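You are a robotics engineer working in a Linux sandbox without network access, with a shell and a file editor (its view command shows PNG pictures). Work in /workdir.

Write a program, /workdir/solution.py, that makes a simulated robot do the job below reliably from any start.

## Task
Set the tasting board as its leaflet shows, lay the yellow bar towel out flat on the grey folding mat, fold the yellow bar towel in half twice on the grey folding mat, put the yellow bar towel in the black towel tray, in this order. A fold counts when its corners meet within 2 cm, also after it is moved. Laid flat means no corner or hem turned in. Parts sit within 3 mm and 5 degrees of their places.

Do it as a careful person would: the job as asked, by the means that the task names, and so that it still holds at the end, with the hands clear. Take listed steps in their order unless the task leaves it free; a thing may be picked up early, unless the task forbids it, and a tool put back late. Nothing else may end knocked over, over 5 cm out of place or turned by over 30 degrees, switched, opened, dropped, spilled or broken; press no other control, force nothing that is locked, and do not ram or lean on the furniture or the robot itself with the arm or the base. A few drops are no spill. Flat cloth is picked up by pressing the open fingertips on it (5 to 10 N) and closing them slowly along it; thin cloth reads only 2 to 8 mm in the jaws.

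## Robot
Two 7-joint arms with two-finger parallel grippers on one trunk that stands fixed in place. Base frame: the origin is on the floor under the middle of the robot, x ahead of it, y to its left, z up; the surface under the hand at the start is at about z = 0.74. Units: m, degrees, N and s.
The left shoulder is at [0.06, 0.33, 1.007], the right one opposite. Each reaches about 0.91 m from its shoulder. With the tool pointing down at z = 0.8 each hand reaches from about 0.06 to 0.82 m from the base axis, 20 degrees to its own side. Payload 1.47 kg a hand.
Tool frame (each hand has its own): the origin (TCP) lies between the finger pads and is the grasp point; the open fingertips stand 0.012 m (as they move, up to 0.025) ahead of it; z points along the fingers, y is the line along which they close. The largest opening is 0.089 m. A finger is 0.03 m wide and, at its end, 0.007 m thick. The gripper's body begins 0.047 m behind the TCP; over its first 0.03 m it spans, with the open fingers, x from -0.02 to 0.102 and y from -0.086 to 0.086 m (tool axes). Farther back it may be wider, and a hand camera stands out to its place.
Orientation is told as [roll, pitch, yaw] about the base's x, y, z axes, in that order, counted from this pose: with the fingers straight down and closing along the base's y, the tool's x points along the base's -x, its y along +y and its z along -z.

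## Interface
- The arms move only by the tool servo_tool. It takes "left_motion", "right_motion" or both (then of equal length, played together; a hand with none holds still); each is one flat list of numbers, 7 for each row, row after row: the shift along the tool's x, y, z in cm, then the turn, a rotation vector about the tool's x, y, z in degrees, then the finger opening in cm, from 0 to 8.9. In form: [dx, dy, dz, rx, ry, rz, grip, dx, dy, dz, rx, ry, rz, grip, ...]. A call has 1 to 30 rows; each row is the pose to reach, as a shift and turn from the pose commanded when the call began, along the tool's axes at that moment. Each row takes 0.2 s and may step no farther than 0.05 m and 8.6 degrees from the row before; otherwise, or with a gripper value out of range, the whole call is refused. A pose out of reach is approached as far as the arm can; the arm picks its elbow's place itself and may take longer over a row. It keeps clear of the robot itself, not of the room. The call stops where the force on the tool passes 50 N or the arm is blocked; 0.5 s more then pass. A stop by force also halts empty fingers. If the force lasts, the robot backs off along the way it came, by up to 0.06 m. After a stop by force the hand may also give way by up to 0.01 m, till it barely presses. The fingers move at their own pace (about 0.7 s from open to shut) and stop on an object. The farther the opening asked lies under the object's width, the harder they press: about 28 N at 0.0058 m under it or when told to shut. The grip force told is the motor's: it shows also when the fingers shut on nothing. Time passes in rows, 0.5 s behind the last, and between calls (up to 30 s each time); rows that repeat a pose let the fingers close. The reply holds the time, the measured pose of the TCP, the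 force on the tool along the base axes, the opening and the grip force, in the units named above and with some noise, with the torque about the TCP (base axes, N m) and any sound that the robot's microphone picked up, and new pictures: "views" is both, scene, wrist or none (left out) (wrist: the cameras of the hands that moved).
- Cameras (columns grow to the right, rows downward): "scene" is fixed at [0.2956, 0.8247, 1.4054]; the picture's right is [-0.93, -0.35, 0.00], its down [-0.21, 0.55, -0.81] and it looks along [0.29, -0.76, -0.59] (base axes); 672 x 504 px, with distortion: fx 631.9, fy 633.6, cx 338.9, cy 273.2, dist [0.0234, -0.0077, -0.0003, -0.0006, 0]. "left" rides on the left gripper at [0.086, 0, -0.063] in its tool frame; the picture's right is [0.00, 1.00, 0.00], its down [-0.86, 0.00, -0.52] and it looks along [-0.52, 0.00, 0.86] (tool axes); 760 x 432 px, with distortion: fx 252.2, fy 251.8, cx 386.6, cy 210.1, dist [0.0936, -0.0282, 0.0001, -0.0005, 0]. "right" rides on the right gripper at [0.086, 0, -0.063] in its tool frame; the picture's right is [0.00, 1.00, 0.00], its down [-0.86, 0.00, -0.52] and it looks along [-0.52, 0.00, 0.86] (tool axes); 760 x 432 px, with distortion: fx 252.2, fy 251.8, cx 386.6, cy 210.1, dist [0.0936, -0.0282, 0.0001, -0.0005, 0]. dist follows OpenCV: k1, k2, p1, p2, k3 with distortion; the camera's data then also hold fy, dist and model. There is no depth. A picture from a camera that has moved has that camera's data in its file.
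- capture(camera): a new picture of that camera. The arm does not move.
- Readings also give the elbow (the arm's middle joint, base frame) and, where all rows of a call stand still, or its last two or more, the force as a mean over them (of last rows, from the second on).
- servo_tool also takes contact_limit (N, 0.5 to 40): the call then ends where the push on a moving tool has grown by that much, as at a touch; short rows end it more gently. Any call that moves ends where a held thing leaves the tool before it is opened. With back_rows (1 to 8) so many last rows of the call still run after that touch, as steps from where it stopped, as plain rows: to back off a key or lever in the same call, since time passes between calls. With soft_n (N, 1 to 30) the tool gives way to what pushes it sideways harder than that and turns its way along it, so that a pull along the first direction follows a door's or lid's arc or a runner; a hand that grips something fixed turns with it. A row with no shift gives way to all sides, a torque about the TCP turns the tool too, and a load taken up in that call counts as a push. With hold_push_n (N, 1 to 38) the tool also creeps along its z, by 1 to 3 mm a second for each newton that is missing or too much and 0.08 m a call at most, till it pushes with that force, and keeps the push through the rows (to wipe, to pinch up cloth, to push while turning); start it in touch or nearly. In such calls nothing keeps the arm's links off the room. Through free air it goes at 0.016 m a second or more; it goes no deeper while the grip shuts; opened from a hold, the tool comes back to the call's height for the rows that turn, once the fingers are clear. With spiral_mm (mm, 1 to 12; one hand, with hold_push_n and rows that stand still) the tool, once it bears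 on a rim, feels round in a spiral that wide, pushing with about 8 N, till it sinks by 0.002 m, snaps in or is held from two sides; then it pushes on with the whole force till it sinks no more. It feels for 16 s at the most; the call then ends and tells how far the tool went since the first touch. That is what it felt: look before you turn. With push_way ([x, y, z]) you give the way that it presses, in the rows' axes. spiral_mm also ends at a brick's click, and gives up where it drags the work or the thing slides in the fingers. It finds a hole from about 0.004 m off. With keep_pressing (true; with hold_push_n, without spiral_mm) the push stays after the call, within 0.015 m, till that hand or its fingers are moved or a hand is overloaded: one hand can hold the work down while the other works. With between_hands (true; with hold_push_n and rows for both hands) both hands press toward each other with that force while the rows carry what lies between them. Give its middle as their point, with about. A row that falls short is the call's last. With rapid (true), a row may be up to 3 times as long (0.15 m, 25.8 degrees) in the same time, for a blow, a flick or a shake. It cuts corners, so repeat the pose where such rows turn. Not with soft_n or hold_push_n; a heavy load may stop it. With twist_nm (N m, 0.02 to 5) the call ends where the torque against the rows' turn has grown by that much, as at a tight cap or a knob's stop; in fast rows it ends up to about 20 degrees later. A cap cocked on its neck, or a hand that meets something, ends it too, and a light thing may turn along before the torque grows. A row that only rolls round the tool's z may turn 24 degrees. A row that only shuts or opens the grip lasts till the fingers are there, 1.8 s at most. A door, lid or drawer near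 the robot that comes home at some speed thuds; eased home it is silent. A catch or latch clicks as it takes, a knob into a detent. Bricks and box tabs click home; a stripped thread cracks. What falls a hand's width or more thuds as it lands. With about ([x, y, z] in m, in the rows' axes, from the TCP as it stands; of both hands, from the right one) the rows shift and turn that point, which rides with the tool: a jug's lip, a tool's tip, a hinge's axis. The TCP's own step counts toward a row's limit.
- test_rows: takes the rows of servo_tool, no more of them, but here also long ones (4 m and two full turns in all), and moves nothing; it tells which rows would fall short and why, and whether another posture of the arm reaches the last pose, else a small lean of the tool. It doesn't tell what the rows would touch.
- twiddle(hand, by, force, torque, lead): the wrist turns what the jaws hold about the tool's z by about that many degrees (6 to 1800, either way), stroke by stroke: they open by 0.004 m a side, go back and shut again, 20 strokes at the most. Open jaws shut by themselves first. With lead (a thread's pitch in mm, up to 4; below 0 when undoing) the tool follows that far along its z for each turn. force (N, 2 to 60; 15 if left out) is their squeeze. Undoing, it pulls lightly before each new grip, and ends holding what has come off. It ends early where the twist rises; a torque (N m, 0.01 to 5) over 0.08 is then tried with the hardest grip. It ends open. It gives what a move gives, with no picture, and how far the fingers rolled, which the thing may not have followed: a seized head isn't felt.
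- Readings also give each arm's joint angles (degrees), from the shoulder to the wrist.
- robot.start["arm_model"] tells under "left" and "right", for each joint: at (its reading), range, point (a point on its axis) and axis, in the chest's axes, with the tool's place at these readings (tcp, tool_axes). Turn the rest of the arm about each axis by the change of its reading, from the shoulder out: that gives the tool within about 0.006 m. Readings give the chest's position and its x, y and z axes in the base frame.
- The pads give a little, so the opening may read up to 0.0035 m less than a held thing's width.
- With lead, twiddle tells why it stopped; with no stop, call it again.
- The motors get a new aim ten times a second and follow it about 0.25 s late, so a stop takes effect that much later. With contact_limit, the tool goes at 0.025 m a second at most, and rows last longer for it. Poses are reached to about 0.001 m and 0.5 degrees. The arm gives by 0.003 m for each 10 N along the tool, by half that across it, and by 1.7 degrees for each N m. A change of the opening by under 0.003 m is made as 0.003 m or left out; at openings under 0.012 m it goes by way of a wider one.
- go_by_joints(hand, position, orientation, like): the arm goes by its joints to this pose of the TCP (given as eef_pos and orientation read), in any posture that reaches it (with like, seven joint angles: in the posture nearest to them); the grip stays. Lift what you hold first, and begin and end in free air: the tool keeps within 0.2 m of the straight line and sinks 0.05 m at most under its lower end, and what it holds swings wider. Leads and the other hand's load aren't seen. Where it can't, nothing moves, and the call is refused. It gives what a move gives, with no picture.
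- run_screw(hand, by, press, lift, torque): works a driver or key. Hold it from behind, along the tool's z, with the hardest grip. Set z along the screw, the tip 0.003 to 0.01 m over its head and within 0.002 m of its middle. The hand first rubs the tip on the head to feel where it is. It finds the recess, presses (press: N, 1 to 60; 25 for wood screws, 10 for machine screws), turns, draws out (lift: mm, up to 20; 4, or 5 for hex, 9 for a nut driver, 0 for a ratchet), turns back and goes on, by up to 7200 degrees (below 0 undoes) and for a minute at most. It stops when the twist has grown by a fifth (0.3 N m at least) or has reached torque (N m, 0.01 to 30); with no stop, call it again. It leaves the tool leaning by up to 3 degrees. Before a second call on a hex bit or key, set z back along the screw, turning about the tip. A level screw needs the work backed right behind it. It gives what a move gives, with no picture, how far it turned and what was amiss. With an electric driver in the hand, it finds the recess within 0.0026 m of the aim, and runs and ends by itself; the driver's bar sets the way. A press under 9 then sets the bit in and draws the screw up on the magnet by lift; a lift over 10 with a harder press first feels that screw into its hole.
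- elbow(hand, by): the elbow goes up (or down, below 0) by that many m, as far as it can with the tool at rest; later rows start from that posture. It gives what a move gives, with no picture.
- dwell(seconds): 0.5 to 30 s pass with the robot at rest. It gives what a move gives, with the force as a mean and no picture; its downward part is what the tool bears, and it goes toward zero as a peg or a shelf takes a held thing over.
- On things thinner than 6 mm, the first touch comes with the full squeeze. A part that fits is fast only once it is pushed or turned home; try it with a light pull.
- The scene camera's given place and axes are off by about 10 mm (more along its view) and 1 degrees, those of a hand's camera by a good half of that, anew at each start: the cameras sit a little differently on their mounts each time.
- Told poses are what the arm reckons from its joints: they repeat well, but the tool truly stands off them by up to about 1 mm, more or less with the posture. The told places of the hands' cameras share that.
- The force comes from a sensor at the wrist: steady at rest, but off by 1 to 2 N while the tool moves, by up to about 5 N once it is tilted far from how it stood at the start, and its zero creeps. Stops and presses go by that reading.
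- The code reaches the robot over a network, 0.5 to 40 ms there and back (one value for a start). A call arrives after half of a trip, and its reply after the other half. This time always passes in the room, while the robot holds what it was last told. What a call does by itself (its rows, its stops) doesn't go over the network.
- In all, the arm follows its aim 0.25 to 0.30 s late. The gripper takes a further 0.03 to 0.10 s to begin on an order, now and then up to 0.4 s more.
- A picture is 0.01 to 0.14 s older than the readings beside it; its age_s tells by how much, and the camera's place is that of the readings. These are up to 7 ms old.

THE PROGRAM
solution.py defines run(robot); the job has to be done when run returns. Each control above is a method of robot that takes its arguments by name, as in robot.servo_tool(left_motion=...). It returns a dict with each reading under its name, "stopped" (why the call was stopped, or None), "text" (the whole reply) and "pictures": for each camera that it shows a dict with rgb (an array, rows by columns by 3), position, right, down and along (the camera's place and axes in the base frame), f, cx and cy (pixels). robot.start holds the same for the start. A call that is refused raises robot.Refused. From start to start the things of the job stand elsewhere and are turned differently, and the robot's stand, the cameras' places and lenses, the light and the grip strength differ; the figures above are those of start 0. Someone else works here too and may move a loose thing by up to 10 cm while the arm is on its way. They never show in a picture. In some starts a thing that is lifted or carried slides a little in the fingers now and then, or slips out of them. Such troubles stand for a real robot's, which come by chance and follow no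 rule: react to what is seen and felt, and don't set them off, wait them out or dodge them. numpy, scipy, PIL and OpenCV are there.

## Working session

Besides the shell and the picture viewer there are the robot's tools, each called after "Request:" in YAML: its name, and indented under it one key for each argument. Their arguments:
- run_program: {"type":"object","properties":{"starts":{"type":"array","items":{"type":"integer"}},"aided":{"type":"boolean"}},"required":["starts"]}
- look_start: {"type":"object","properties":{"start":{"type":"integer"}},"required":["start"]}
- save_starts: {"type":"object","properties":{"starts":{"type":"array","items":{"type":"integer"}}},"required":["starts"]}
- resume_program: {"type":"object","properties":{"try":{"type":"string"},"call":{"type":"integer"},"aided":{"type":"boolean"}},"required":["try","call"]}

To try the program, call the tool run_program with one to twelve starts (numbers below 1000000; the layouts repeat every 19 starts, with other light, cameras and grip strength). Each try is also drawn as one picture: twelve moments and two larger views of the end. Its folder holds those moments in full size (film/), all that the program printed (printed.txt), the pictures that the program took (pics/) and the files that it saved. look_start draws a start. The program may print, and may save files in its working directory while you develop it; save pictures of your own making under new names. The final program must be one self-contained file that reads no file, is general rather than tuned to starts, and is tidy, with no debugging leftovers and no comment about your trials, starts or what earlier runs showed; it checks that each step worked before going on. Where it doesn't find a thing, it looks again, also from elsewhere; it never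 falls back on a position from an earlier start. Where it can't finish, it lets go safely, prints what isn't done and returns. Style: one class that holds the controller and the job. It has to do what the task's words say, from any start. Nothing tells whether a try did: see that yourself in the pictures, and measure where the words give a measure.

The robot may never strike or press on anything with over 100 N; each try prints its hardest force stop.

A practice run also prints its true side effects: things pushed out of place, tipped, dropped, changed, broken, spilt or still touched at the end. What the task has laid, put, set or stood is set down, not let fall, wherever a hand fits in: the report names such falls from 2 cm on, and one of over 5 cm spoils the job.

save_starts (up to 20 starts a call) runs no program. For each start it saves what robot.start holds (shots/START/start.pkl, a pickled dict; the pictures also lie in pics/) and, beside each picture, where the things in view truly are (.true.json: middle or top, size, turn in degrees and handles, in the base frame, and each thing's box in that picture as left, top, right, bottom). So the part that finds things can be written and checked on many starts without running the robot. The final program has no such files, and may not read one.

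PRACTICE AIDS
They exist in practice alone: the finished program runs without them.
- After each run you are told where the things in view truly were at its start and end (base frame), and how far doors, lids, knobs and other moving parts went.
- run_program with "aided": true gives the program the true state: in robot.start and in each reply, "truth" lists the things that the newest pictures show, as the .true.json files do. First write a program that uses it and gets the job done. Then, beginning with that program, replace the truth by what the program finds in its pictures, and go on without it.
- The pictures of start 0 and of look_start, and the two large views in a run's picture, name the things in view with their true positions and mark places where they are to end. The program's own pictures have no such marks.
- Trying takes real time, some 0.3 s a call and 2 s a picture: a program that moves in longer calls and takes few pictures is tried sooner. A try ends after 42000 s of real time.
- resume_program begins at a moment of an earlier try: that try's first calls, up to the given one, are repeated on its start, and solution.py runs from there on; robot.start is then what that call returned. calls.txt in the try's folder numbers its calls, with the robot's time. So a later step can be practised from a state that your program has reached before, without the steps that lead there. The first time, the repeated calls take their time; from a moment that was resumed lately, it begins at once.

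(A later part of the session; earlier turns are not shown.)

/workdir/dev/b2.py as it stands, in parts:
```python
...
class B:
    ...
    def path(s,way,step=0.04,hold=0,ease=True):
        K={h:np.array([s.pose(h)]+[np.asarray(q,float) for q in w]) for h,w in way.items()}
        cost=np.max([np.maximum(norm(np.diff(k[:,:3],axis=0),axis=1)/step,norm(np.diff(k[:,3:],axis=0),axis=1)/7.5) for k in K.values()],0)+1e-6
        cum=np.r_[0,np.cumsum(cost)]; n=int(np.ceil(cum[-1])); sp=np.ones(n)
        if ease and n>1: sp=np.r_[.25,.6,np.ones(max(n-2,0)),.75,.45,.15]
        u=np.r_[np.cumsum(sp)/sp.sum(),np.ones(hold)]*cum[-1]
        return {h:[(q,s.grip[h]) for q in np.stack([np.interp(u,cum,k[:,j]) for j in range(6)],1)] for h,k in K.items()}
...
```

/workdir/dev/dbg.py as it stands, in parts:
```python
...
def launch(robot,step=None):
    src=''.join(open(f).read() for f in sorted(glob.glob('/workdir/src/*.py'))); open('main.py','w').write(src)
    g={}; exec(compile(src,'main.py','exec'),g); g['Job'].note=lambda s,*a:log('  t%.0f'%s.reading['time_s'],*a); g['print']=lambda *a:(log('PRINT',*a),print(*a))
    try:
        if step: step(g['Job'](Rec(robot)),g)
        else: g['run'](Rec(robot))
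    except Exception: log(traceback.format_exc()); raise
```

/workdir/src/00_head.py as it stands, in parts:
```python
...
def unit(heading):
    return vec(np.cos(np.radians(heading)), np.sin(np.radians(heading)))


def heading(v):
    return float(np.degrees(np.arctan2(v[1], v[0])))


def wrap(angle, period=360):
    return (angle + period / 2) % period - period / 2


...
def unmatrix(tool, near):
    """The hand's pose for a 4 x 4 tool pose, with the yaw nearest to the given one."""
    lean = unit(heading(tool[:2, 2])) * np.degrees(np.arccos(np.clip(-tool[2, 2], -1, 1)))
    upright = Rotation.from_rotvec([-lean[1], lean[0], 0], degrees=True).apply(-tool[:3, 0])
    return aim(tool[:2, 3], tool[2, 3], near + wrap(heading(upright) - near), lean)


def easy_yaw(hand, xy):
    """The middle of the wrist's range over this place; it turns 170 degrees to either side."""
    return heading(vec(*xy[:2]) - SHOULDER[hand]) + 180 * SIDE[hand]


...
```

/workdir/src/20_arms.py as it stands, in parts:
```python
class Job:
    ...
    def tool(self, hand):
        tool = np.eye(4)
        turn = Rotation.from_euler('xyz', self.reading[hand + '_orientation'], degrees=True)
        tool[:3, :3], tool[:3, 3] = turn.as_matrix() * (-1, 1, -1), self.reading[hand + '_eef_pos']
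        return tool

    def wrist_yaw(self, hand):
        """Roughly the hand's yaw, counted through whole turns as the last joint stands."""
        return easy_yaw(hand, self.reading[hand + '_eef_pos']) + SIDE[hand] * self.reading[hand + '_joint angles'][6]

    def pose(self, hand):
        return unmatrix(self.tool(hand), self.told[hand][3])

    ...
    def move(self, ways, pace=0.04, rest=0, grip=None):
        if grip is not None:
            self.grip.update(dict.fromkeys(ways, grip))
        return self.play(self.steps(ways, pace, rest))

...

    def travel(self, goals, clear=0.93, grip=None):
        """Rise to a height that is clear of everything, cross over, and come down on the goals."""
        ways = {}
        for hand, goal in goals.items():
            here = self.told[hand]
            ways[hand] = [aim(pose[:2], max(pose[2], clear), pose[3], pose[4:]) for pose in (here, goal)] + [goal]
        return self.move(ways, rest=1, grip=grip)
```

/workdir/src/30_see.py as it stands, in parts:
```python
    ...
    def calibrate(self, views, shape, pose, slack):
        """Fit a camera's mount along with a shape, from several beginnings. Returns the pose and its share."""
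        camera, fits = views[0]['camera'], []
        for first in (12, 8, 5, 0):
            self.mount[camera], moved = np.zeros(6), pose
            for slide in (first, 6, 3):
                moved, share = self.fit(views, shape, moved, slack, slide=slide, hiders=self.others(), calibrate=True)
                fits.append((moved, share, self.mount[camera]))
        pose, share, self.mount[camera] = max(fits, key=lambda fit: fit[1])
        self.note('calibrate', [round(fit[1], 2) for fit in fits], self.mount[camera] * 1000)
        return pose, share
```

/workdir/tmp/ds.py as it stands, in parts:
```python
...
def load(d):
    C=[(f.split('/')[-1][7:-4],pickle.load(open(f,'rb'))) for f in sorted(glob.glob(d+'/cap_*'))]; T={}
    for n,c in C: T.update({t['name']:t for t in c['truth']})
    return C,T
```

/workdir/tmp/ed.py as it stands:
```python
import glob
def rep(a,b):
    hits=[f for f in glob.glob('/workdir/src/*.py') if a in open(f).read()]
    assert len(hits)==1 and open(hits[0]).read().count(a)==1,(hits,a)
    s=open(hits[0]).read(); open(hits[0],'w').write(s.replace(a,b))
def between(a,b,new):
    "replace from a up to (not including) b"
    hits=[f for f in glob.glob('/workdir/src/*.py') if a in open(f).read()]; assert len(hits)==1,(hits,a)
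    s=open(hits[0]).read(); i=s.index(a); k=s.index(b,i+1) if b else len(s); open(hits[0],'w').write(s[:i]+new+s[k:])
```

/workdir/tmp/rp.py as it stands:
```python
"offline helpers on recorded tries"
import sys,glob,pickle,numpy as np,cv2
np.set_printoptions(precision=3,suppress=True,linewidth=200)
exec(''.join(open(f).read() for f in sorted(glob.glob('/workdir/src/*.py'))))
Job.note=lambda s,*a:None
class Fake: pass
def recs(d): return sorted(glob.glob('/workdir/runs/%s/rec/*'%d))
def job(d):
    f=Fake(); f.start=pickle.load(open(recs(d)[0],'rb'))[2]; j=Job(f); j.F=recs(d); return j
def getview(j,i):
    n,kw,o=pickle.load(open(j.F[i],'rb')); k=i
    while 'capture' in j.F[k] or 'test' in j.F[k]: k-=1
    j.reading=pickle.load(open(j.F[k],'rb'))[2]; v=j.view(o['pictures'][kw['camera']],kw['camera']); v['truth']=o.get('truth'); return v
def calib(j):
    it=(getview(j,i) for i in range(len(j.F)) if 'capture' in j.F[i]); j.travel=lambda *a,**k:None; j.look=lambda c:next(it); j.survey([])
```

```bash
cd /workdir/tmp; cat > e.py <<'E'
from ed import *
rep("for first in (12, 8, 5, 0):","for first in (12, 5):")
rep("[round(fit[1], 2) for fit in fits], self.mount","share, self.mount")
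between("    def travel(self",None,'''    def travel(self, goals, clear=0.93, grip=None):
        """Rise to a height that is clear of everything, cross over, and come down on the goals."""
        def high(pose):
            return pose if pose[2] >= clear else aim(pose, clear, pose[3])

        if self.move({hand: [high(self.told[hand]), high(goal), goal] for hand, goal in goals.items()}, rest=1, grip=grip):
            return True
        if self.reading['stopped']:
            return False
        for hand, goal in goals.items():
            if norm(self.pose(hand) - goal) > 8 or norm(self.pose(hand)[:3] - goal[:3]) > 0.02:
                self.untangle(hand, goal[3])
                self.go(hand, high(goal), goal, rest=1)
        return all(norm(self.pose(hand)[:3] - goal[:3]) < 0.005 for hand, goal in goals.items())

    def untangle(self, hand, yaw):
        """Draw a hand that has fallen short toward its shoulder, and give its arm an easy posture."""
        way = heading(self.told[hand][:2] - SHOULDER[hand])
        xy = SHOULDER[hand] + 0.42 * unit(way)
        near = 0.8 * self.told[hand][:2] + 0.2 * xy
        self.go(hand, aim(near, max(self.told[hand][2], 0.9), self.told[hand][3]), aim(xy, 1.02, self.told[hand][3]))
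        yaw = easy_yaw(hand, xy) + np.clip(yaw - easy_yaw(hand, xy), -150, 150)
        if self.pose(hand)[2] > 0.95:
            like = (-way - 90 * SIDE[hand], -15, 90 * SIDE[hand], 120, 15 * SIDE[hand], 60, yaw - easy_yaw(hand, xy))
            try:
                self.reading = self.robot.go_by_joints(hand=hand, position=[*map(float, xy), 1.02],
                                                       orientation=[0, 0, float(wrap(yaw))], like=list(map(float, like)))
            except self.robot.Refused:
                return
            self.told[hand] = unmatrix(self.tool(hand), self.wrist_yaw(hand))
''')
E
python e.py; cd ..; python - <<'E'
import pickle,glob,numpy as np,sys
sys.path.insert(0,'/workdir/tmp')
from rp import *
for d in ('019_start231','019_start243'):
  for f in recs(d)[1:40:3]:
    n,kw,o=pickle.load(open(f,'rb'))
    if n=='servo_tool': p=vec(*o['left_eef_pos'][:2]); print(p,'%.0f'%heading(p-SHOULDER[LEFT]),o['left_orientation'][2],o['left_joint angles'],o['left_elbow'],'|',o['right_joint angles'],o['right_orientation'][2])
E
cat > solution.py <<'E'
import sys; sys.path.insert(0,'/workdir/dev')
import dbg, numpy as np
def step(j,g):
    globals().update({k:v for k,v in g.items() if k not in('run','print')})
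    j.travel({RIGHT: aim((0.3, -0.45), 1.05, -200)})
    def st(tag,h=LEFT): j.note(tag,j.pose(h),j.reading[h+'_joint angles'],j.reading[h+'_elbow'])
    for xy,d,L in [((.46,-.16),-10,65),((.46,-.16),-30,65),((.42,-.1),-10,65),((.42,-.1),-30,69),((.50,-.14),0,69),((.38,-.16),-30,69),((.42,-.2),-20,65),((.36,-.06),-30,-25),((.42,-.08),0,-25),((.42,-.1),-10,-25),((.36,-.12),0,-25)]:
        ok=j.travel({LEFT:aim(xy,.79,180+d,L*unit(d))},grip=.05); st('%s %d %d %s'%(xy,d,L,ok))
    j.travel({LEFT:aim((.4,.2),.95,180)}); st('up')
    j.untangle(LEFT,180); st('unt'); j.untangle(RIGHT,-100); st('untR',RIGHT)
def run(robot): dbg.launch(robot,step)
E
```

```text
[0.417 0.201] -20 0.0 [38.2, -20.2, -15.3, 121.9, -5.4, 77.7, -155.1] [0.026, 0.3739, 1.2989] | [7.1, -46.6, -22.5, 138.0, -16.0, 86.5, 12.3] 160.0
[0.45 0.38] 7 179.9 [1.2, -16.8, -7.3, 118.8, -2.2, 77.9, -5.4] [0.0258, 0.337, 1.303] | [7.0, -46.7, -22.3, 138.1, -16.3, 86.4, 12.3] 160.0
[0.441 0.235] -14 179.9 [1.3, -17.2, 13.2, 144.6, 2.8, 44.4, 12.3] [0.022, 0.319, 1.302] | [7.0, -46.7, -22.2, 138.1, -16.3, 86.4, 12.3] 160.0
[0.291 0.218] -26 113.8 [18.3, -28.6, 9.3, 170.2, 7.2, 38.1, -45.4] [-0.0331, 0.352, 1.289] | [7.0, -46.7, -22.2, 138.1, -16.3, 86.4, 12.3] 160.0
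[0.505 0.325] -1 91.5 [11.7, 5.5, -11.2, 132.4, 2.3, 41.7, -89.7] [0.1398, 0.3238, 1.2939] | [7.0, -46.7, -22.2, 138.1, -16.3, 86.4, 12.3] 160.0
[0.505 0.325] -1 91.0 [11.5, 7.3, -11.0, 133.2, 2.9, 39.3, -90.6] [0.1489, 0.3218, 1.291] | [7.0, -46.7, -22.2, 138.1, -16.3, 86.4, 12.3] 160.0
[0.451 0.308] -3 0.0 [73.8, -35.2, -57.9, 127.0, -30.4, 75.6, -150.4] [0.0621, 0.483, 1.2621] | [-16.2, -42.4, -7.2, 138.6, -4.8, 83.7, -0.9] 159.9
[0.45  0.381] 7 179.8 [34.7, -21.0, -35.2, 118.3, -12.0, 79.5, 3.5] [0.0238, 0.3918, 1.2961] | [-16.2, -42.4, -7.2, 138.6, -4.8, 83.7, -0.9] 160.0
[0.396 0.113] -33 180.0 [29.9, -14.7, 4.8, 142.3, -4.8, 45.6, 37.8] [0.037, 0.338, 1.304] | [-16.2, -42.4, -7.2, 138.6, -4.8, 83.7, -0.9] 160.0
[0.234 0.349] 6 164.9 [25.8, -73.3, -49.7, 181.0, -49.8, 72.7, 11.4] [-0.167, 0.484, 1.124] | [-16.2, -42.4, -7.2, 138.7, -4.8, 83.6, -1.0] 160.0
[0.38 0.03] -43 83.1 [105.4, 10.3, -62.8, 133.0, 13.8, 43.2, -64.2] [0.0849, 0.2439, 1.2911] | [-16.2, -42.4, -7.2, 138.7, -4.8, 83.6, -1.0] 160.0
[0.38 0.03] -43 83.0 [102.7, 13.1, -59.9, 133.4, 17.6, 41.4, -66.9] [0.0839, 0.2301, 1.2861] | [-16.2, -42.4, -7.2, 138.7, -4.8, 83.6, -1.0] 160.0
```

Request:
run_program:
  starts: [257]
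  aided: true

```text
start 257: the program ran to its end; ended at 79 s after 19 calls; force stops 0; side effects: none; picture: runs/024_start257/film.png
truly, at the start (base frame, m): tasting board middle [0.486, 0.293, 0.752], turned -89.0 degrees; orange tasting cup middle [0.341, 0.262, 0.766], turned 4.0 degrees; orange name sign middle [0.287, 0.498, 0.78], turned -151.0 degrees; green tasting cup middle [0.387, 0.455, 0.766], turned 87.0 degrees; green name sign middle [0.279, 0.342, 0.78], turned -30.0 degrees; purple tasting cup middle [0.381, 0.348, 0.766], turned 175.0 degrees; purple name sign middle [0.312, 0.405, 0.78], turned -96.0 degrees; cocoa shaker middle [0.356, 0.18, 0.769], turned -150.0 degrees; yellow bar towel middle [0.679, -0.006, 0.745], its own corners [[0.632, 0.179, 0.741], [0.7, 0.043, 0.743], [0.699, -0.086, 0.743], [0.629, 0.113, 0.742]], 43% lying open; grey folding mat top [0.42, -0.1, 0.74], turned 90.0 degrees; black towel tray inside top [0.67, 0.355, 0.744], turned 90.0 degrees; black towel tray middle [0.67, 0.355, 0.752], turned -90.0 degrees
truly, at the end (base frame, m): tasting board middle [0.486, 0.293, 0.752], turned -89.0 degrees; orange tasting cup middle [0.341, 0.262, 0.766], turned 4.0 degrees; orange name sign middle [0.287, 0.498, 0.78], turned -151.0 degrees; green tasting cup middle [0.387, 0.455, 0.766], turned 87.0 degrees; green name sign middle [0.279, 0.342, 0.78], turned -30.0 degrees; purple tasting cup middle [0.381, 0.348, 0.766], turned 175.0 degrees; purple name sign middle [0.312, 0.405, 0.78], turned -96.0 degrees; cocoa shaker middle [0.356, 0.18, 0.769], turned -150.0 degrees; yellow bar towel middle [0.679, -0.006, 0.745], its own corners [[0.632, 0.179, 0.741], [0.7, 0.043, 0.743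], [0.699, -0.086, 0.743], [0.629, 0.113, 0.742]], 43% lying open; grey folding mat top [0.42, -0.1, 0.74], turned 90.0 degrees; black towel tray inside top [0.67, 0.355, 0.744], turned 90.0 degrees; orange t-shirt middle [0.41, -0.505, 0.749], its own corners (two of the hem, then the upper outer ends) [[0.438, -0.49, 0.748], [0.516, -0.411, 0.755], [0.49, -0.73, 0.741], [0.511, -0.438, 0.748]], the middle of its top edge [0.534, -0.475, 0.742], 46% lying open; folded orange t-shirt middle [0.71, -0.625, 0.771], turned -89.0 degrees; black towel tray middle [0.67, 0.355, 0.752], turned -90.0 degrees; folded orange t-shirt middle [0.72, -0.621, 0.75], turned -91.0 degrees; o letter block middle [0.458, -0.88, 0.771], turned -109.0 degrees
```

```bash
cd /workdir; cut -c1-250 runs/024*/log.txt
```

```text
  t17 (0.46, -0.16) -10 65 True [  0.461  -0.16    0.791 169.91   63.77  -11.51 ] [116.4, 71.3, -69.3, 111.8, -61.9, 0.4, 141.2] [-0.0221, 0.0539, 1.083]
  t22 (0.46, -0.16) -30 65 True [  0.46   -0.16    0.79  149.617  56.036 -32.545] [114.5, 81.0, -67.1, 124.7, -4.9, -36.0, 83.2] [-0.0171, 0.044, 1.033]
  t28 (0.42, -0.1) -10 65 True [  0.42   -0.1     0.79  169.964  64.212 -11.31 ] [78.8, 30.8, -15.2, 125.2, -109.7, 46.8, 157.4] [0.1109, 0.143, 1.2328]
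  t33 (0.42, -0.1) -30 69 True [  0.42   -0.1     0.79  149.962  59.774 -34.669] [74.6, 28.3, -15.4, 132.4, -144.8, 48.4, 174.3] [0.122, 0.1572, 1.2411]
  t40 (0.5, -0.14) 0 69 True [  0.5    -0.14    0.79  180.069  69.      0.129] [105.7, 63.1, -56.8, 105.8, -66.6, 20.5, 142.0] [0.028, 0.0541, 1.114]
  t46 (0.38, -0.16) -30 69 True [  0.38   -0.16    0.79  149.837  59.704 -34.589] [95.6, 35.4, -29.2, 124.3, -131.9, 40.8, 173.8] [0.0652, 0.1209, 1.2191]
  t52 (0.42, -0.2) -20 65 True [  0.42   -0.2     0.789 159.937  60.849 -22.28 ] [62.5, 38.1, 4.0, 110.7, -116.8, 48.1, 147.8] [0.159, 0.1309, 1.2051]
  t56 (0.36, -0.06) -30 -25 True [  0.36   -0.06    0.789 150.322 -21.767  12.297] [23.4, 40.0, 31.2, 96.1, -10.5, 72.4, 27.9] [0.2539, 0.217, 1.2022]
  t60 (0.42, -0.08) 0 -25 True [  0.419  -0.08    0.79  180.    -24.9    -0.   ] [19.1, 45.3, 30.4, 88.0, -4.0, 69.4, 47.1] [0.2781, 0.2261, 1.1809]
  t63 (0.42, -0.1) -10 -25 True [  0.419  -0.1     0.79  169.844 -24.543   4.206] [22.9, 50.4, 31.3, 79.1, -8.6, 75.7, 41.9] [0.2841, 0.2061, 1.159]
  t66 (0.36, -0.12) 0 -25 True [  0.36   -0.12    0.79  180.122 -25.     -0.147] [22.4, 43.8, 33.7, 92.9, -3.5, 64.8, 53.4] [0.2649, 0.214, 1.1879]
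  t70 up [  0.4     0.2     0.951 180.      0.     -0.2  ] [6.6, -20.0, 13.2, 139.3, 5.4, 60.3, 16.3] [0.0071, 0.3241, 1.3]
  t74 unt [  0.452   0.18    1.019 180.1    -0.      0.1  ] [-60.3, -35.7, 64.8, 118.2, 32.2, 80.5, -6.3] [0.026, 0.1741, 1.2581]
  t79 untR [  0.436  -0.518   1.02  -99.9    -0.099   0.017] [90.2, -87.9, -50.9, 112.3, -70.6, 124.8, -50.8] [0.1022, -0.6208, 1.0508]
```

```bash
cd /workdir && ls && ls src runs tmp dev && wc src/*.py && cat src/00_head.py src/10_things.py src/20_arms.py
```

```text
dev
pics
runs
shots
solution.py
src
start0
tmp
dev:
__pycache__
b2.py
base.py
dbg.py
ef.py
vis.py

runs:
002_start0
003_start0
004_start0
004_start19
004_start38
004_start57
005_start0
006_start100
006_start24
006_start43
006_start5
006_start62
006_start81
007_start4
007_start5
008_start12
008_start26
008_start31
008_start7
009_start12
009_start26
009_start31
009_start45
009_start50
009_start7
010_start35
010_start45
010_start7
010_start73
011_start102
011_start26
011_start45
011_start64
011_start7
011_start83
012_start83
013_start83
014_start83
015_start3
016_start190
016_start191
016_start192
016_start193
016_start194
016_start195
016_start196
016_start197
016_start198
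016_start199
017_start200
017_start201
017_start202
017_start203
017_start204
017_start205
017_start206
017_start207
017_start208
018_start213
018_start217
018_start221
019_start221
019_start228
019_start229
019_start230
019_start231
019_start233
019_start234
019_start235
019_start243
020_start229
021_start213
022_start250
022_start251
022_start252
022_start253
022_start254
022_start255
023_start256
023_start257
023_start258
023_start259
024_start257

src:
00_head.py
10_things.py
20_arms.py
30_see.py
40_board.py
90_run.py

tmp:
G.pkl
a.png
b.png
calls.py
d15.pkl
ds.py
e.py
ed.py
ev.sh
j.py
last.sh
leaf.py
lg.sh
m0.png
m1.png
m2.png
mk.sh
mont.py
pics.py
rp.py
show.py
t1.py
t10.py
t11.py
t12.py
t2.py
t3.py
t4.py
t5.py
t6.py
t7.py
t8.py
t9.py
tab.py
tops.py
   96   388  2860 src/00_head.py
   97   756  6441 src/10_things.py
  124   683  6393 src/20_arms.py
  250  1741 14962 src/30_see.py
  327  2045 17674 src/40_board.py
   10    19   240 src/90_run.py
  904  5632 48570 total
"""Set the tasting board, then lay out, fold and stow the bar towel."""
import itertools

import cv2
import numpy as np
from numpy.linalg import norm
from scipy import ndimage
from scipy.spatial.transform import Rotation

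LEFT, RIGHT = 'left', 'right'
HANDS = (LEFT, RIGHT)
SIDE = {LEFT: 1, RIGHT: -1}
SHOULDER = {hand: np.array([0.06, 0.33 * SIDE[hand]]) for hand in HANDS}
TABLE = 0.74
OPEN = 0.089
PLAY = 0.017    # How much wider than a part the fingers open to pass it.


def vec(*values):
    return np.array(values, float)


def unit(heading):
    return vec(np.cos(np.radians(heading)), np.sin(np.radians(heading)))


def heading(v):
    return float(np.degrees(np.arctan2(v[1], v[0])))


def wrap(angle, period=360):
    return (angle + period / 2) % period - period / 2


def ramp(x, zero, one):
    return np.clip((x - zero) / (one - zero), 0, 1)


def frame(xy, yaw=0.0, z=TABLE):
    """4 x 4 pose of an upright thing."""
    pose = np.eye(4)
    pose[:3, :3] = Rotation.from_euler('z', yaw, degrees=True).as_matrix()
    pose[:3, 3] = xy[0], xy[1], z
    return pose


def carry(pose, points):
    return np.asarray(points) @ pose[:3, :3].T + pose[:3, 3]


def circle(radius, z, x=0.0, y=0.0):
    turn = np.linspace(0, 2 * np.pi, 33)
    return np.stack([x + radius * np.cos(turn), y + radius * np.sin(turn), np.full(33, z)], 1)


def rectangle(half_x, half_y, z, x=0.0, y=0.0):
    return np.array([(x + i * half_x, y + j * half_y, z)
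                     for i, j in ((1, 1), (-1, 1), (-1, -1), (1, -1), (1, 1))])


def block(half_x, half_y, foot, top, x=0.0, y=0.0):
    return np.vstack([rectangle(half_x, half_y, z, x, y)[:4] for z in (foot, top)])


def lathe(*profile, every=1):
    return np.vstack([circle(radius, z)[:-1:every] for radius, z in profile])


def aim(xy, z, yaw, lean=(0, 0)):
    """A hand's pose: place, turn about the vertical, and the way (degrees) that the fingers lean."""
    return vec(xy[0], xy[1], z, yaw, *lean)


def matrix(pose):
    turn = Rotation.from_rotvec([pose[5], -pose[4], 0], degrees=True) * Rotation.from_euler('z', pose[3], degrees=True)
    tool = np.eye(4)
    tool[:3, :3], tool[:3, 3] = turn.as_matrix() * (-1, 1, -1), pose[:3]
    return tool


def unmatrix(tool, near):
    """The hand's pose for a 4 x 4 tool pose, with the yaw nearest to the given one."""
    lean = unit(heading(tool[:2, 2])) * np.degrees(np.arccos(np.clip(-tool[2, 2], -1, 1)))
    upright = Rotation.from_rotvec([-lean[1], lean[0], 0], degrees=True).apply(-tool[:3, 0])
    return aim(tool[:2, 3], tool[2, 3], near + wrap(heading(upright) - near), lean)


def easy_yaw(hand, xy):
    """The middle of the wrist's range over this place; it turns 170 degrees to either side."""
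    return heading(vec(*xy[:2]) - SHOULDER[hand]) + 180 * SIDE[hand]


def tip_length(width):
    return float(np.interp(width, *FINGERTIP))


def spots(colour, weight, points):
    """A clue to a thing: this colour is seen at these points of it (or not, with a weight below 0)."""
    return colour, weight, np.array(list(points), float)


def grid(xs, ys, *zs):
    return itertools.product(xs, ys, zs)


def border(half_x, half_y, z):
    """Points along the sides of a rectangle."""
    shares = np.linspace(-0.9, 0.9, 15)
    return [*grid((-half_x, half_x), shares * half_y, z), *grid(shares * half_x, (-half_y, half_y), z)]


# How far the fingertips stand ahead of the tool's origin, by opening.
FINGERTIP = (0, 0.02, 0.03, 0.04, 0.05, 0.07, OPEN), (0.0245, 0.0255, 0.0254, 0.0246, 0.0233, 0.019, 0.0125)
# Hue, its spread, and the least saturation.
HUES = {'orange': (14, 8, 0.38), 'green': (140, 26, 0.25), 'purple': (277, 24, 0.25), 'wood': (38, 16, 0.2)}
PARTS_AREA = (0.12, 0.84), (-0.30, 0.64)
TABLE_AREA = (0.10, 1.0), (-0.75, 0.70)

MAT = {
    'solids': [], 'lines': [rectangle(0.17, 0.245, 0)], 'step': 0.01, 'turns': range(-45, 46, 3),
    'area': ((0.1, 0.8), (-0.65, 0.35)), 'cell': 0.005,
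    'clues': [spots('blue', -1, border(0.162, 0.237, 0)), spots('blue', 1, border(0.178, 0.253, 0))]}
TRAY = {
    'solids': [], 'lines': [rectangle(0.1, 0.135, 0.025)], 'step': 0.01, 'turns': range(-90, 90, 4),
    'area': ((0.3, 1.0), (-0.1, 0.7)), 'cell': 0.005,
    'clues': [spots('dark', 0.5, border(0.088, 0.123, 0.012)), spots('blue', -1, border(0.092, 0.127, 0.02)),
              spots('blue', 0.7, border(0.112, 0.147, 0.012))]}

# The board's x runs toward the shaker's end and its y toward the signs' slots.
COLUMNS = {'orange': -0.0885, 'green': -0.0225, 'purple': 0.0435}
CUP_ROW, SIGN_ROW, SHAKER_SEAT = -0.0188, 0.0362, (0.1055, 0.0273)
BOARD = {
    'solids': [], 'step': 0.005, 'turns': range(0, 180, 5), 'area': PARTS_AREA, 'cell': 0.0025,
    'lines': [line for x in COLUMNS.values() for line in (
        circle(0.022, 0.019, x, CUP_ROW), circle(0.0256, 0.019, x, CUP_ROW),
        rectangle(0.0187, 0.0089, 0.019, x, SIGN_ROW))]
    + [circle(0.0143, 0.024, *SHAKER_SEAT), circle(0.0183, 0.024, *SHAKER_SEAT),
       rectangle(0.105, 0.016, 0.019, -0.0225, 0.0365),
       np.c_[[-0.1275, -0.1275, 0.1275, 0.1275], [0.02, -0.0525, -0.0525, 0.0525], [0.011] * 4]],
    'clues': [spots('wood', 1, grid(np.arange(-0.12, 0.121, 0.01), np.arange(-0.045, 0.046, 0.01), 0.015)),
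              spots('wood', -0.7, grid(np.arange(-0.12, 0.121, 0.01), (-0.065, 0.065), 0.015)),
              spots('wood', -0.3, grid((-0.14, 0.14), np.arange(-0.045, 0.046, 0.01), 0.015))]}
# A part's origin is the middle of its foot. hold: how high on it the fingertips come.
# floor: the height of its seat over the table; rim: the seat's depth.
# clues find it standing, body in any pose. waists: heights at which it is taken
# when it lies, with its width there; depth: how far the fingertips then pass its axis.
SIGN = {
    'solids': [block(0.0178, 0.0079, 0, 0.016), block(0.0118, 0.0038, 0.016, 0.054),
               block(0.0248, 0.0039, 0.054, 0.08)],
    'lines': [rectangle(0.0248, 0.0039, 0.08), rectangle(0.0178, 0.0079, 0.016)],
    'step': 0.0025, 'turns': range(0, 180, 10), 'area': PARTS_AREA, 'cell': 0.0025,
    'height': 0.08, 'width': 0.008, 'hold': 0.057, 'floor': 0.009, 'rim': 0.01,
    'waists': [(0.067, 0.0496), (0.035, 0.0236), (0.008, 0.0356)], 'depth': 0.007,
    'clues': [spots('own', 0.35, grid(np.arange(-0.02, 0.021, 0.005), [0], 0.076)),
              spots('own', 0.35, grid(np.arange(-0.02, 0.021, 0.005), [0], 0.058)),
              spots('own', 0.3, grid((-0.008, 0, 0.008), [0], 0.034)),
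              spots('own', -0.3, grid((-0.023, 0.023), [0], 0.034)),
              spots('own', -0.3, grid((-0.01, 0, 0.01), (-0.014, 0.014), 0.058))],
    'body': [spots('own', 0.4, grid((-0.021, -0.007, 0.007, 0.021), [0], 0.058, 0.076)),
             spots('own', 0.25, grid((-0.008, 0.008), [0], 0.022, 0.034, 0.046)),
             spots('own', 0.35, block(0.014, 0.004, 0.004, 0.012)),
             spots('own', -0.3, grid((-0.02, 0.02), [0], 0.025, 0.035, 0.045)),
             spots('own', -0.15, grid((-0.012, 0.012), [0], -0.007, 0.086)),
             spots('own', -0.15, grid((-0.03, 0.03), [0], 0.008, 0.067)),
             spots('own', -0.2, grid((-0.008, 0.008), (-0.014, 0.014), 0.03, 0.07))]}
CUP = {
    'solids': [lathe((0.0197, 0), (0.0222, 0.012), (0.024, 0.03), (0.026, 0.052))],
    'lines': [circle(0.0231, 0.052)], 'step': 0.003, 'turns': [0], 'area': PARTS_AREA, 'cell': 0.0025,
    'height': 0.052, 'width': 0.052, 'hold': 0.037, 'floor': 0.012, 'rim': 0.007,
    'waists': [(0.032, 0.05), (0.015, 0.047)], 'depth': 0.016,
    'clues': [spots('own', 0.7, circle(0.0245, 0.052)), spots('own', 0.3, circle(0.021, 0.025)),
              spots('white', 0.3, circle(0.016, 0.052)), spots('own', -0.6, circle(0.012, 0.052))],
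    'body': [spots('own', 0.9, lathe((0.017, 0.003), (0.021, 0.018), (0.022, 0.034), (0.0245, 0.049), every=4)),
             spots('own', -0.6, lathe((0.012, -0.006), (0.026, 0), (0.03, 0.025), (0.031, 0.054), every=4)),
             spots('white', 0.15, lathe((0.013, 0.05), every=4)), spots('own', -0.15, lathe((0.013, 0.056), every=4))]}
SHAKER = {
    'solids': [lathe((0.0127, 0), (0.0132, 0.054), (0.0102, 0.058))],
    'lines': [circle(0.0102, 0.058)], 'step': 0.003, 'turns': [0], 'area': PARTS_AREA, 'cell': 0.0025,
    'height': 0.058, 'width': 0.026, 'hold': 0.034, 'floor': 0.012, 'rim': 0.012,
    'waists': [(0.034, 0.026), (0.015, 0.026)], 'depth': 0.012,
    'clues': [spots('white', 0.3, circle(0.005, 0.058)), spots('white', 0.3, circle(0.005, 0.02)),
              spots('edge', 0.6, circle(0.0105, 0.058)), spots('edge', -0.4, circle(0.003, 0.058)),
              spots('white', -0.2, circle(0.022, 0.058))],
    'body': [spots('pale', 1, lathe((0.009, 0.004), (0.009, 0.022), (0.009, 0.04), every=4)),
             spots('pale', -0.8, lathe((0.009, -0.006), (0.02, 0.004), (0.02, 0.022), (0.02, 0.04), every=4)),
             spots('pale', -0.2, lathe((0.011, 0.051), every=4)),
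             spots('edge', 0.3, lathe((0.011, 0.051), (0.009, 0.058), every=4))]}
# The leaflet's order of work: name -> shape, colour and place on the board.
PARTS = {**{f'{colour} sign': (SIGN, colour, (x, SIGN_ROW)) for colour, x in COLUMNS.items()},
         **{f'{colour} cup': (CUP, colour, (x, CUP_ROW)) for colour, x in COLUMNS.items()},
         'shaker': (SHAKER, 'white', SHAKER_SEAT)}


class Job:
    """The arms' controller, the eyes and the steps of the job. A step that fails raises RuntimeError."""

    def __init__(self, robot):
        self.robot = robot
        self.reading = robot.start
        self.grip = {hand: self.width(hand) for hand in HANDS}
        self.told = {hand: unmatrix(self.tool(hand), self.wrist_yaw(hand)) for hand in HANDS}
        self.mount = {hand: np.zeros(6) for hand in HANDS}
        self.dice = np.random.default_rng(0)
        self.board = self.mat = None
        self.parts = {}
        self.held = None

    # ------------------------------------------------------------------ arms

    def tool(self, hand):
        tool = np.eye(4)
        turn = Rotation.from_euler('xyz', self.reading[hand + '_orientation'], degrees=True)
        tool[:3, :3], tool[:3, 3] = turn.as_matrix() * (-1, 1, -1), self.reading[hand + '_eef_pos']
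        return tool

    def wrist_yaw(self, hand):
        """Roughly the hand's yaw, counted through whole turns as the last joint stands."""
        return easy_yaw(hand, self.reading[hand + '_eef_pos']) + SIDE[hand] * self.reading[hand + '_joint angles'][6]

    def pose(self, hand):
        return unmatrix(self.tool(hand), self.told[hand][3])

    def shifted(self, hand, xy=(0, 0), up=0.0):
        return self.told[hand] + (*xy, up, 0, 0, 0)

    def width(self, hand):
        return self.reading[hand + '_width']

    @staticmethod
    def rows(origin, steps):
        """The controller's rows for (pose, opening) steps."""
        rows = []
        for pose, width in steps:
            step = np.linalg.inv(matrix(origin)) @ matrix(pose)
            turn = Rotation.from_matrix(step[:3, :3]).as_rotvec(degrees=True)
            rows += [*step[:3, 3] * 100, *turn, np.clip(width * 100, 0, 8.9)]
        return [float(number) for number in rows]

    def play(self, steps, **options):
        """Run each hand's steps, all hands together. Returns whether they ran to their end."""
        for first in range(0, min(map(len, steps.values())), 30):
            batch = {hand: steps[hand][first:first + 30] for hand in steps}
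            motions = {hand + '_motion': self.rows(self.told[hand], batch[hand]) for hand in steps}
            self.reading = self.robot.servo_tool(**motions, **options)
            ended = self.reading['stopped'] or 'out of reach' in self.reading['text']
            for hand in steps:
                goal, self.grip[hand] = batch[hand][-1]
                self.told[hand][3] = goal[3] if not ended else self.wrist_yaw(hand)
                error = self.pose(hand) - goal
                self.told[hand] = goal + error * (1 if ended or options or norm(error[:3]) > 0.003 else 0.3)
            if ended:
                return False
        return True

    def steps(self, ways, pace=0.04, rest=0, ease=True):
        """Even steps from where the hands are through their waypoints, which they pass together."""
        knots = {hand: np.array([self.told[hand], *way]) for hand, way in ways.items()}
        legs = np.diff(list(knots.values()), axis=1)
        cost = np.maximum(norm(legs[..., :3], axis=2) / pace, norm(legs[..., 3:], axis=2) / 7.5).max(0) + 1e-6
        marks = np.r_[0, np.cumsum(cost)]
        speed = np.ones(int(np.ceil(marks[-1])))
        if ease and len(speed) > 1:
            speed = np.r_[0.25, 0.6, speed[2:], 0.75, 0.45, 0.15]
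        times = np.r_[np.cumsum(speed) / speed.sum(), np.ones(rest)] * marks[-1]
        return {hand: [(pose, self.grip[hand]) for pose in np.stack([np.interp(times, marks, k) for k in way.T], 1)]
                for hand, way in knots.items()}

    def move(self, ways, pace=0.04, rest=0, grip=None):
        if grip is not None:
            self.grip.update(dict.fromkeys(ways, grip))
        return self.play(self.steps(ways, pace, rest))

    def go(self, hand, *way, **options):
        return self.move({hand: way or [self.told[hand]]}, **options)

    def feel(self, hand, pose, force, pace=0.004):
        """Go toward a pose until something is touched. Returns whether it was."""
        self.play(self.steps({hand: [pose]}, pace, ease=False), contact_limit=force)
        return bool(self.reading['stopped'])

    def reaches(self, hand, *way):
        """Whether the hand can follow this way from where it is."""
        steps = self.steps({hand: way}, ease=False)[hand]
        steps = steps[::-1][::len(steps) // 30 + 1][::-1]
        reply = self.robot.test_rows(**{hand + '_motion': self.rows(self.told[hand], steps)})
        return 'would fall short' not in reply['text']

    def travel(self, goals, clear=0.93, grip=None):
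        """Rise to a height that is clear of everything, cross over, and come down on the goals."""
        def high(pose):
            return pose if pose[2] >= clear else aim(pose, clear, pose[3])

        if self.move({hand: [high(self.told[hand]), high(goal), goal] for hand, goal in goals.items()}, rest=1, grip=grip):
            return True
        if self.reading['stopped']:
            return False
        for hand, goal in goals.items():
            if norm(self.pose(hand) - goal) > 8 or norm(self.pose(hand)[:3] - goal[:3]) > 0.02:
                self.untangle(hand, goal[3])
                self.go(hand, high(goal), goal, rest=1)
        return all(norm(self.pose(hand)[:3] - goal[:3]) < 0.005 for hand, goal in goals.items())

    def untangle(self, hand, yaw):
        """Draw a hand that has fallen short toward its shoulder, and give its arm an easy posture."""
        way = heading(self.told[hand][:2] - SHOULDER[hand])
        xy = SHOULDER[hand] + 0.42 * unit(way)
        near = 0.8 * self.told[hand][:2] + 0.2 * xy
        self.go(hand, aim(near, max(self.told[hand][2], 0.9), self.told[hand][3]), aim(xy, 1.02, self.told[hand][3]))
        yaw = easy_yaw(hand, xy) + np.clip(yaw - easy_yaw(hand, xy), -150, 150)
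        if self.pose(hand)[2] > 0.95:
            like = (-way - 90 * SIDE[hand], -15, 90 * SIDE[hand], 120, 15 * SIDE[hand], 60, yaw - easy_yaw(hand, xy))
            try:
                self.reading = self.robot.go_by_joints(hand=hand, position=[*map(float, xy), 1.02],
                                                       orientation=[0, 0, float(wrap(yaw))], like=list(map(float, like)))
            except self.robot.Refused:
                return
            self.told[hand] = unmatrix(self.tool(hand), self.wrist_yaw(hand))
```

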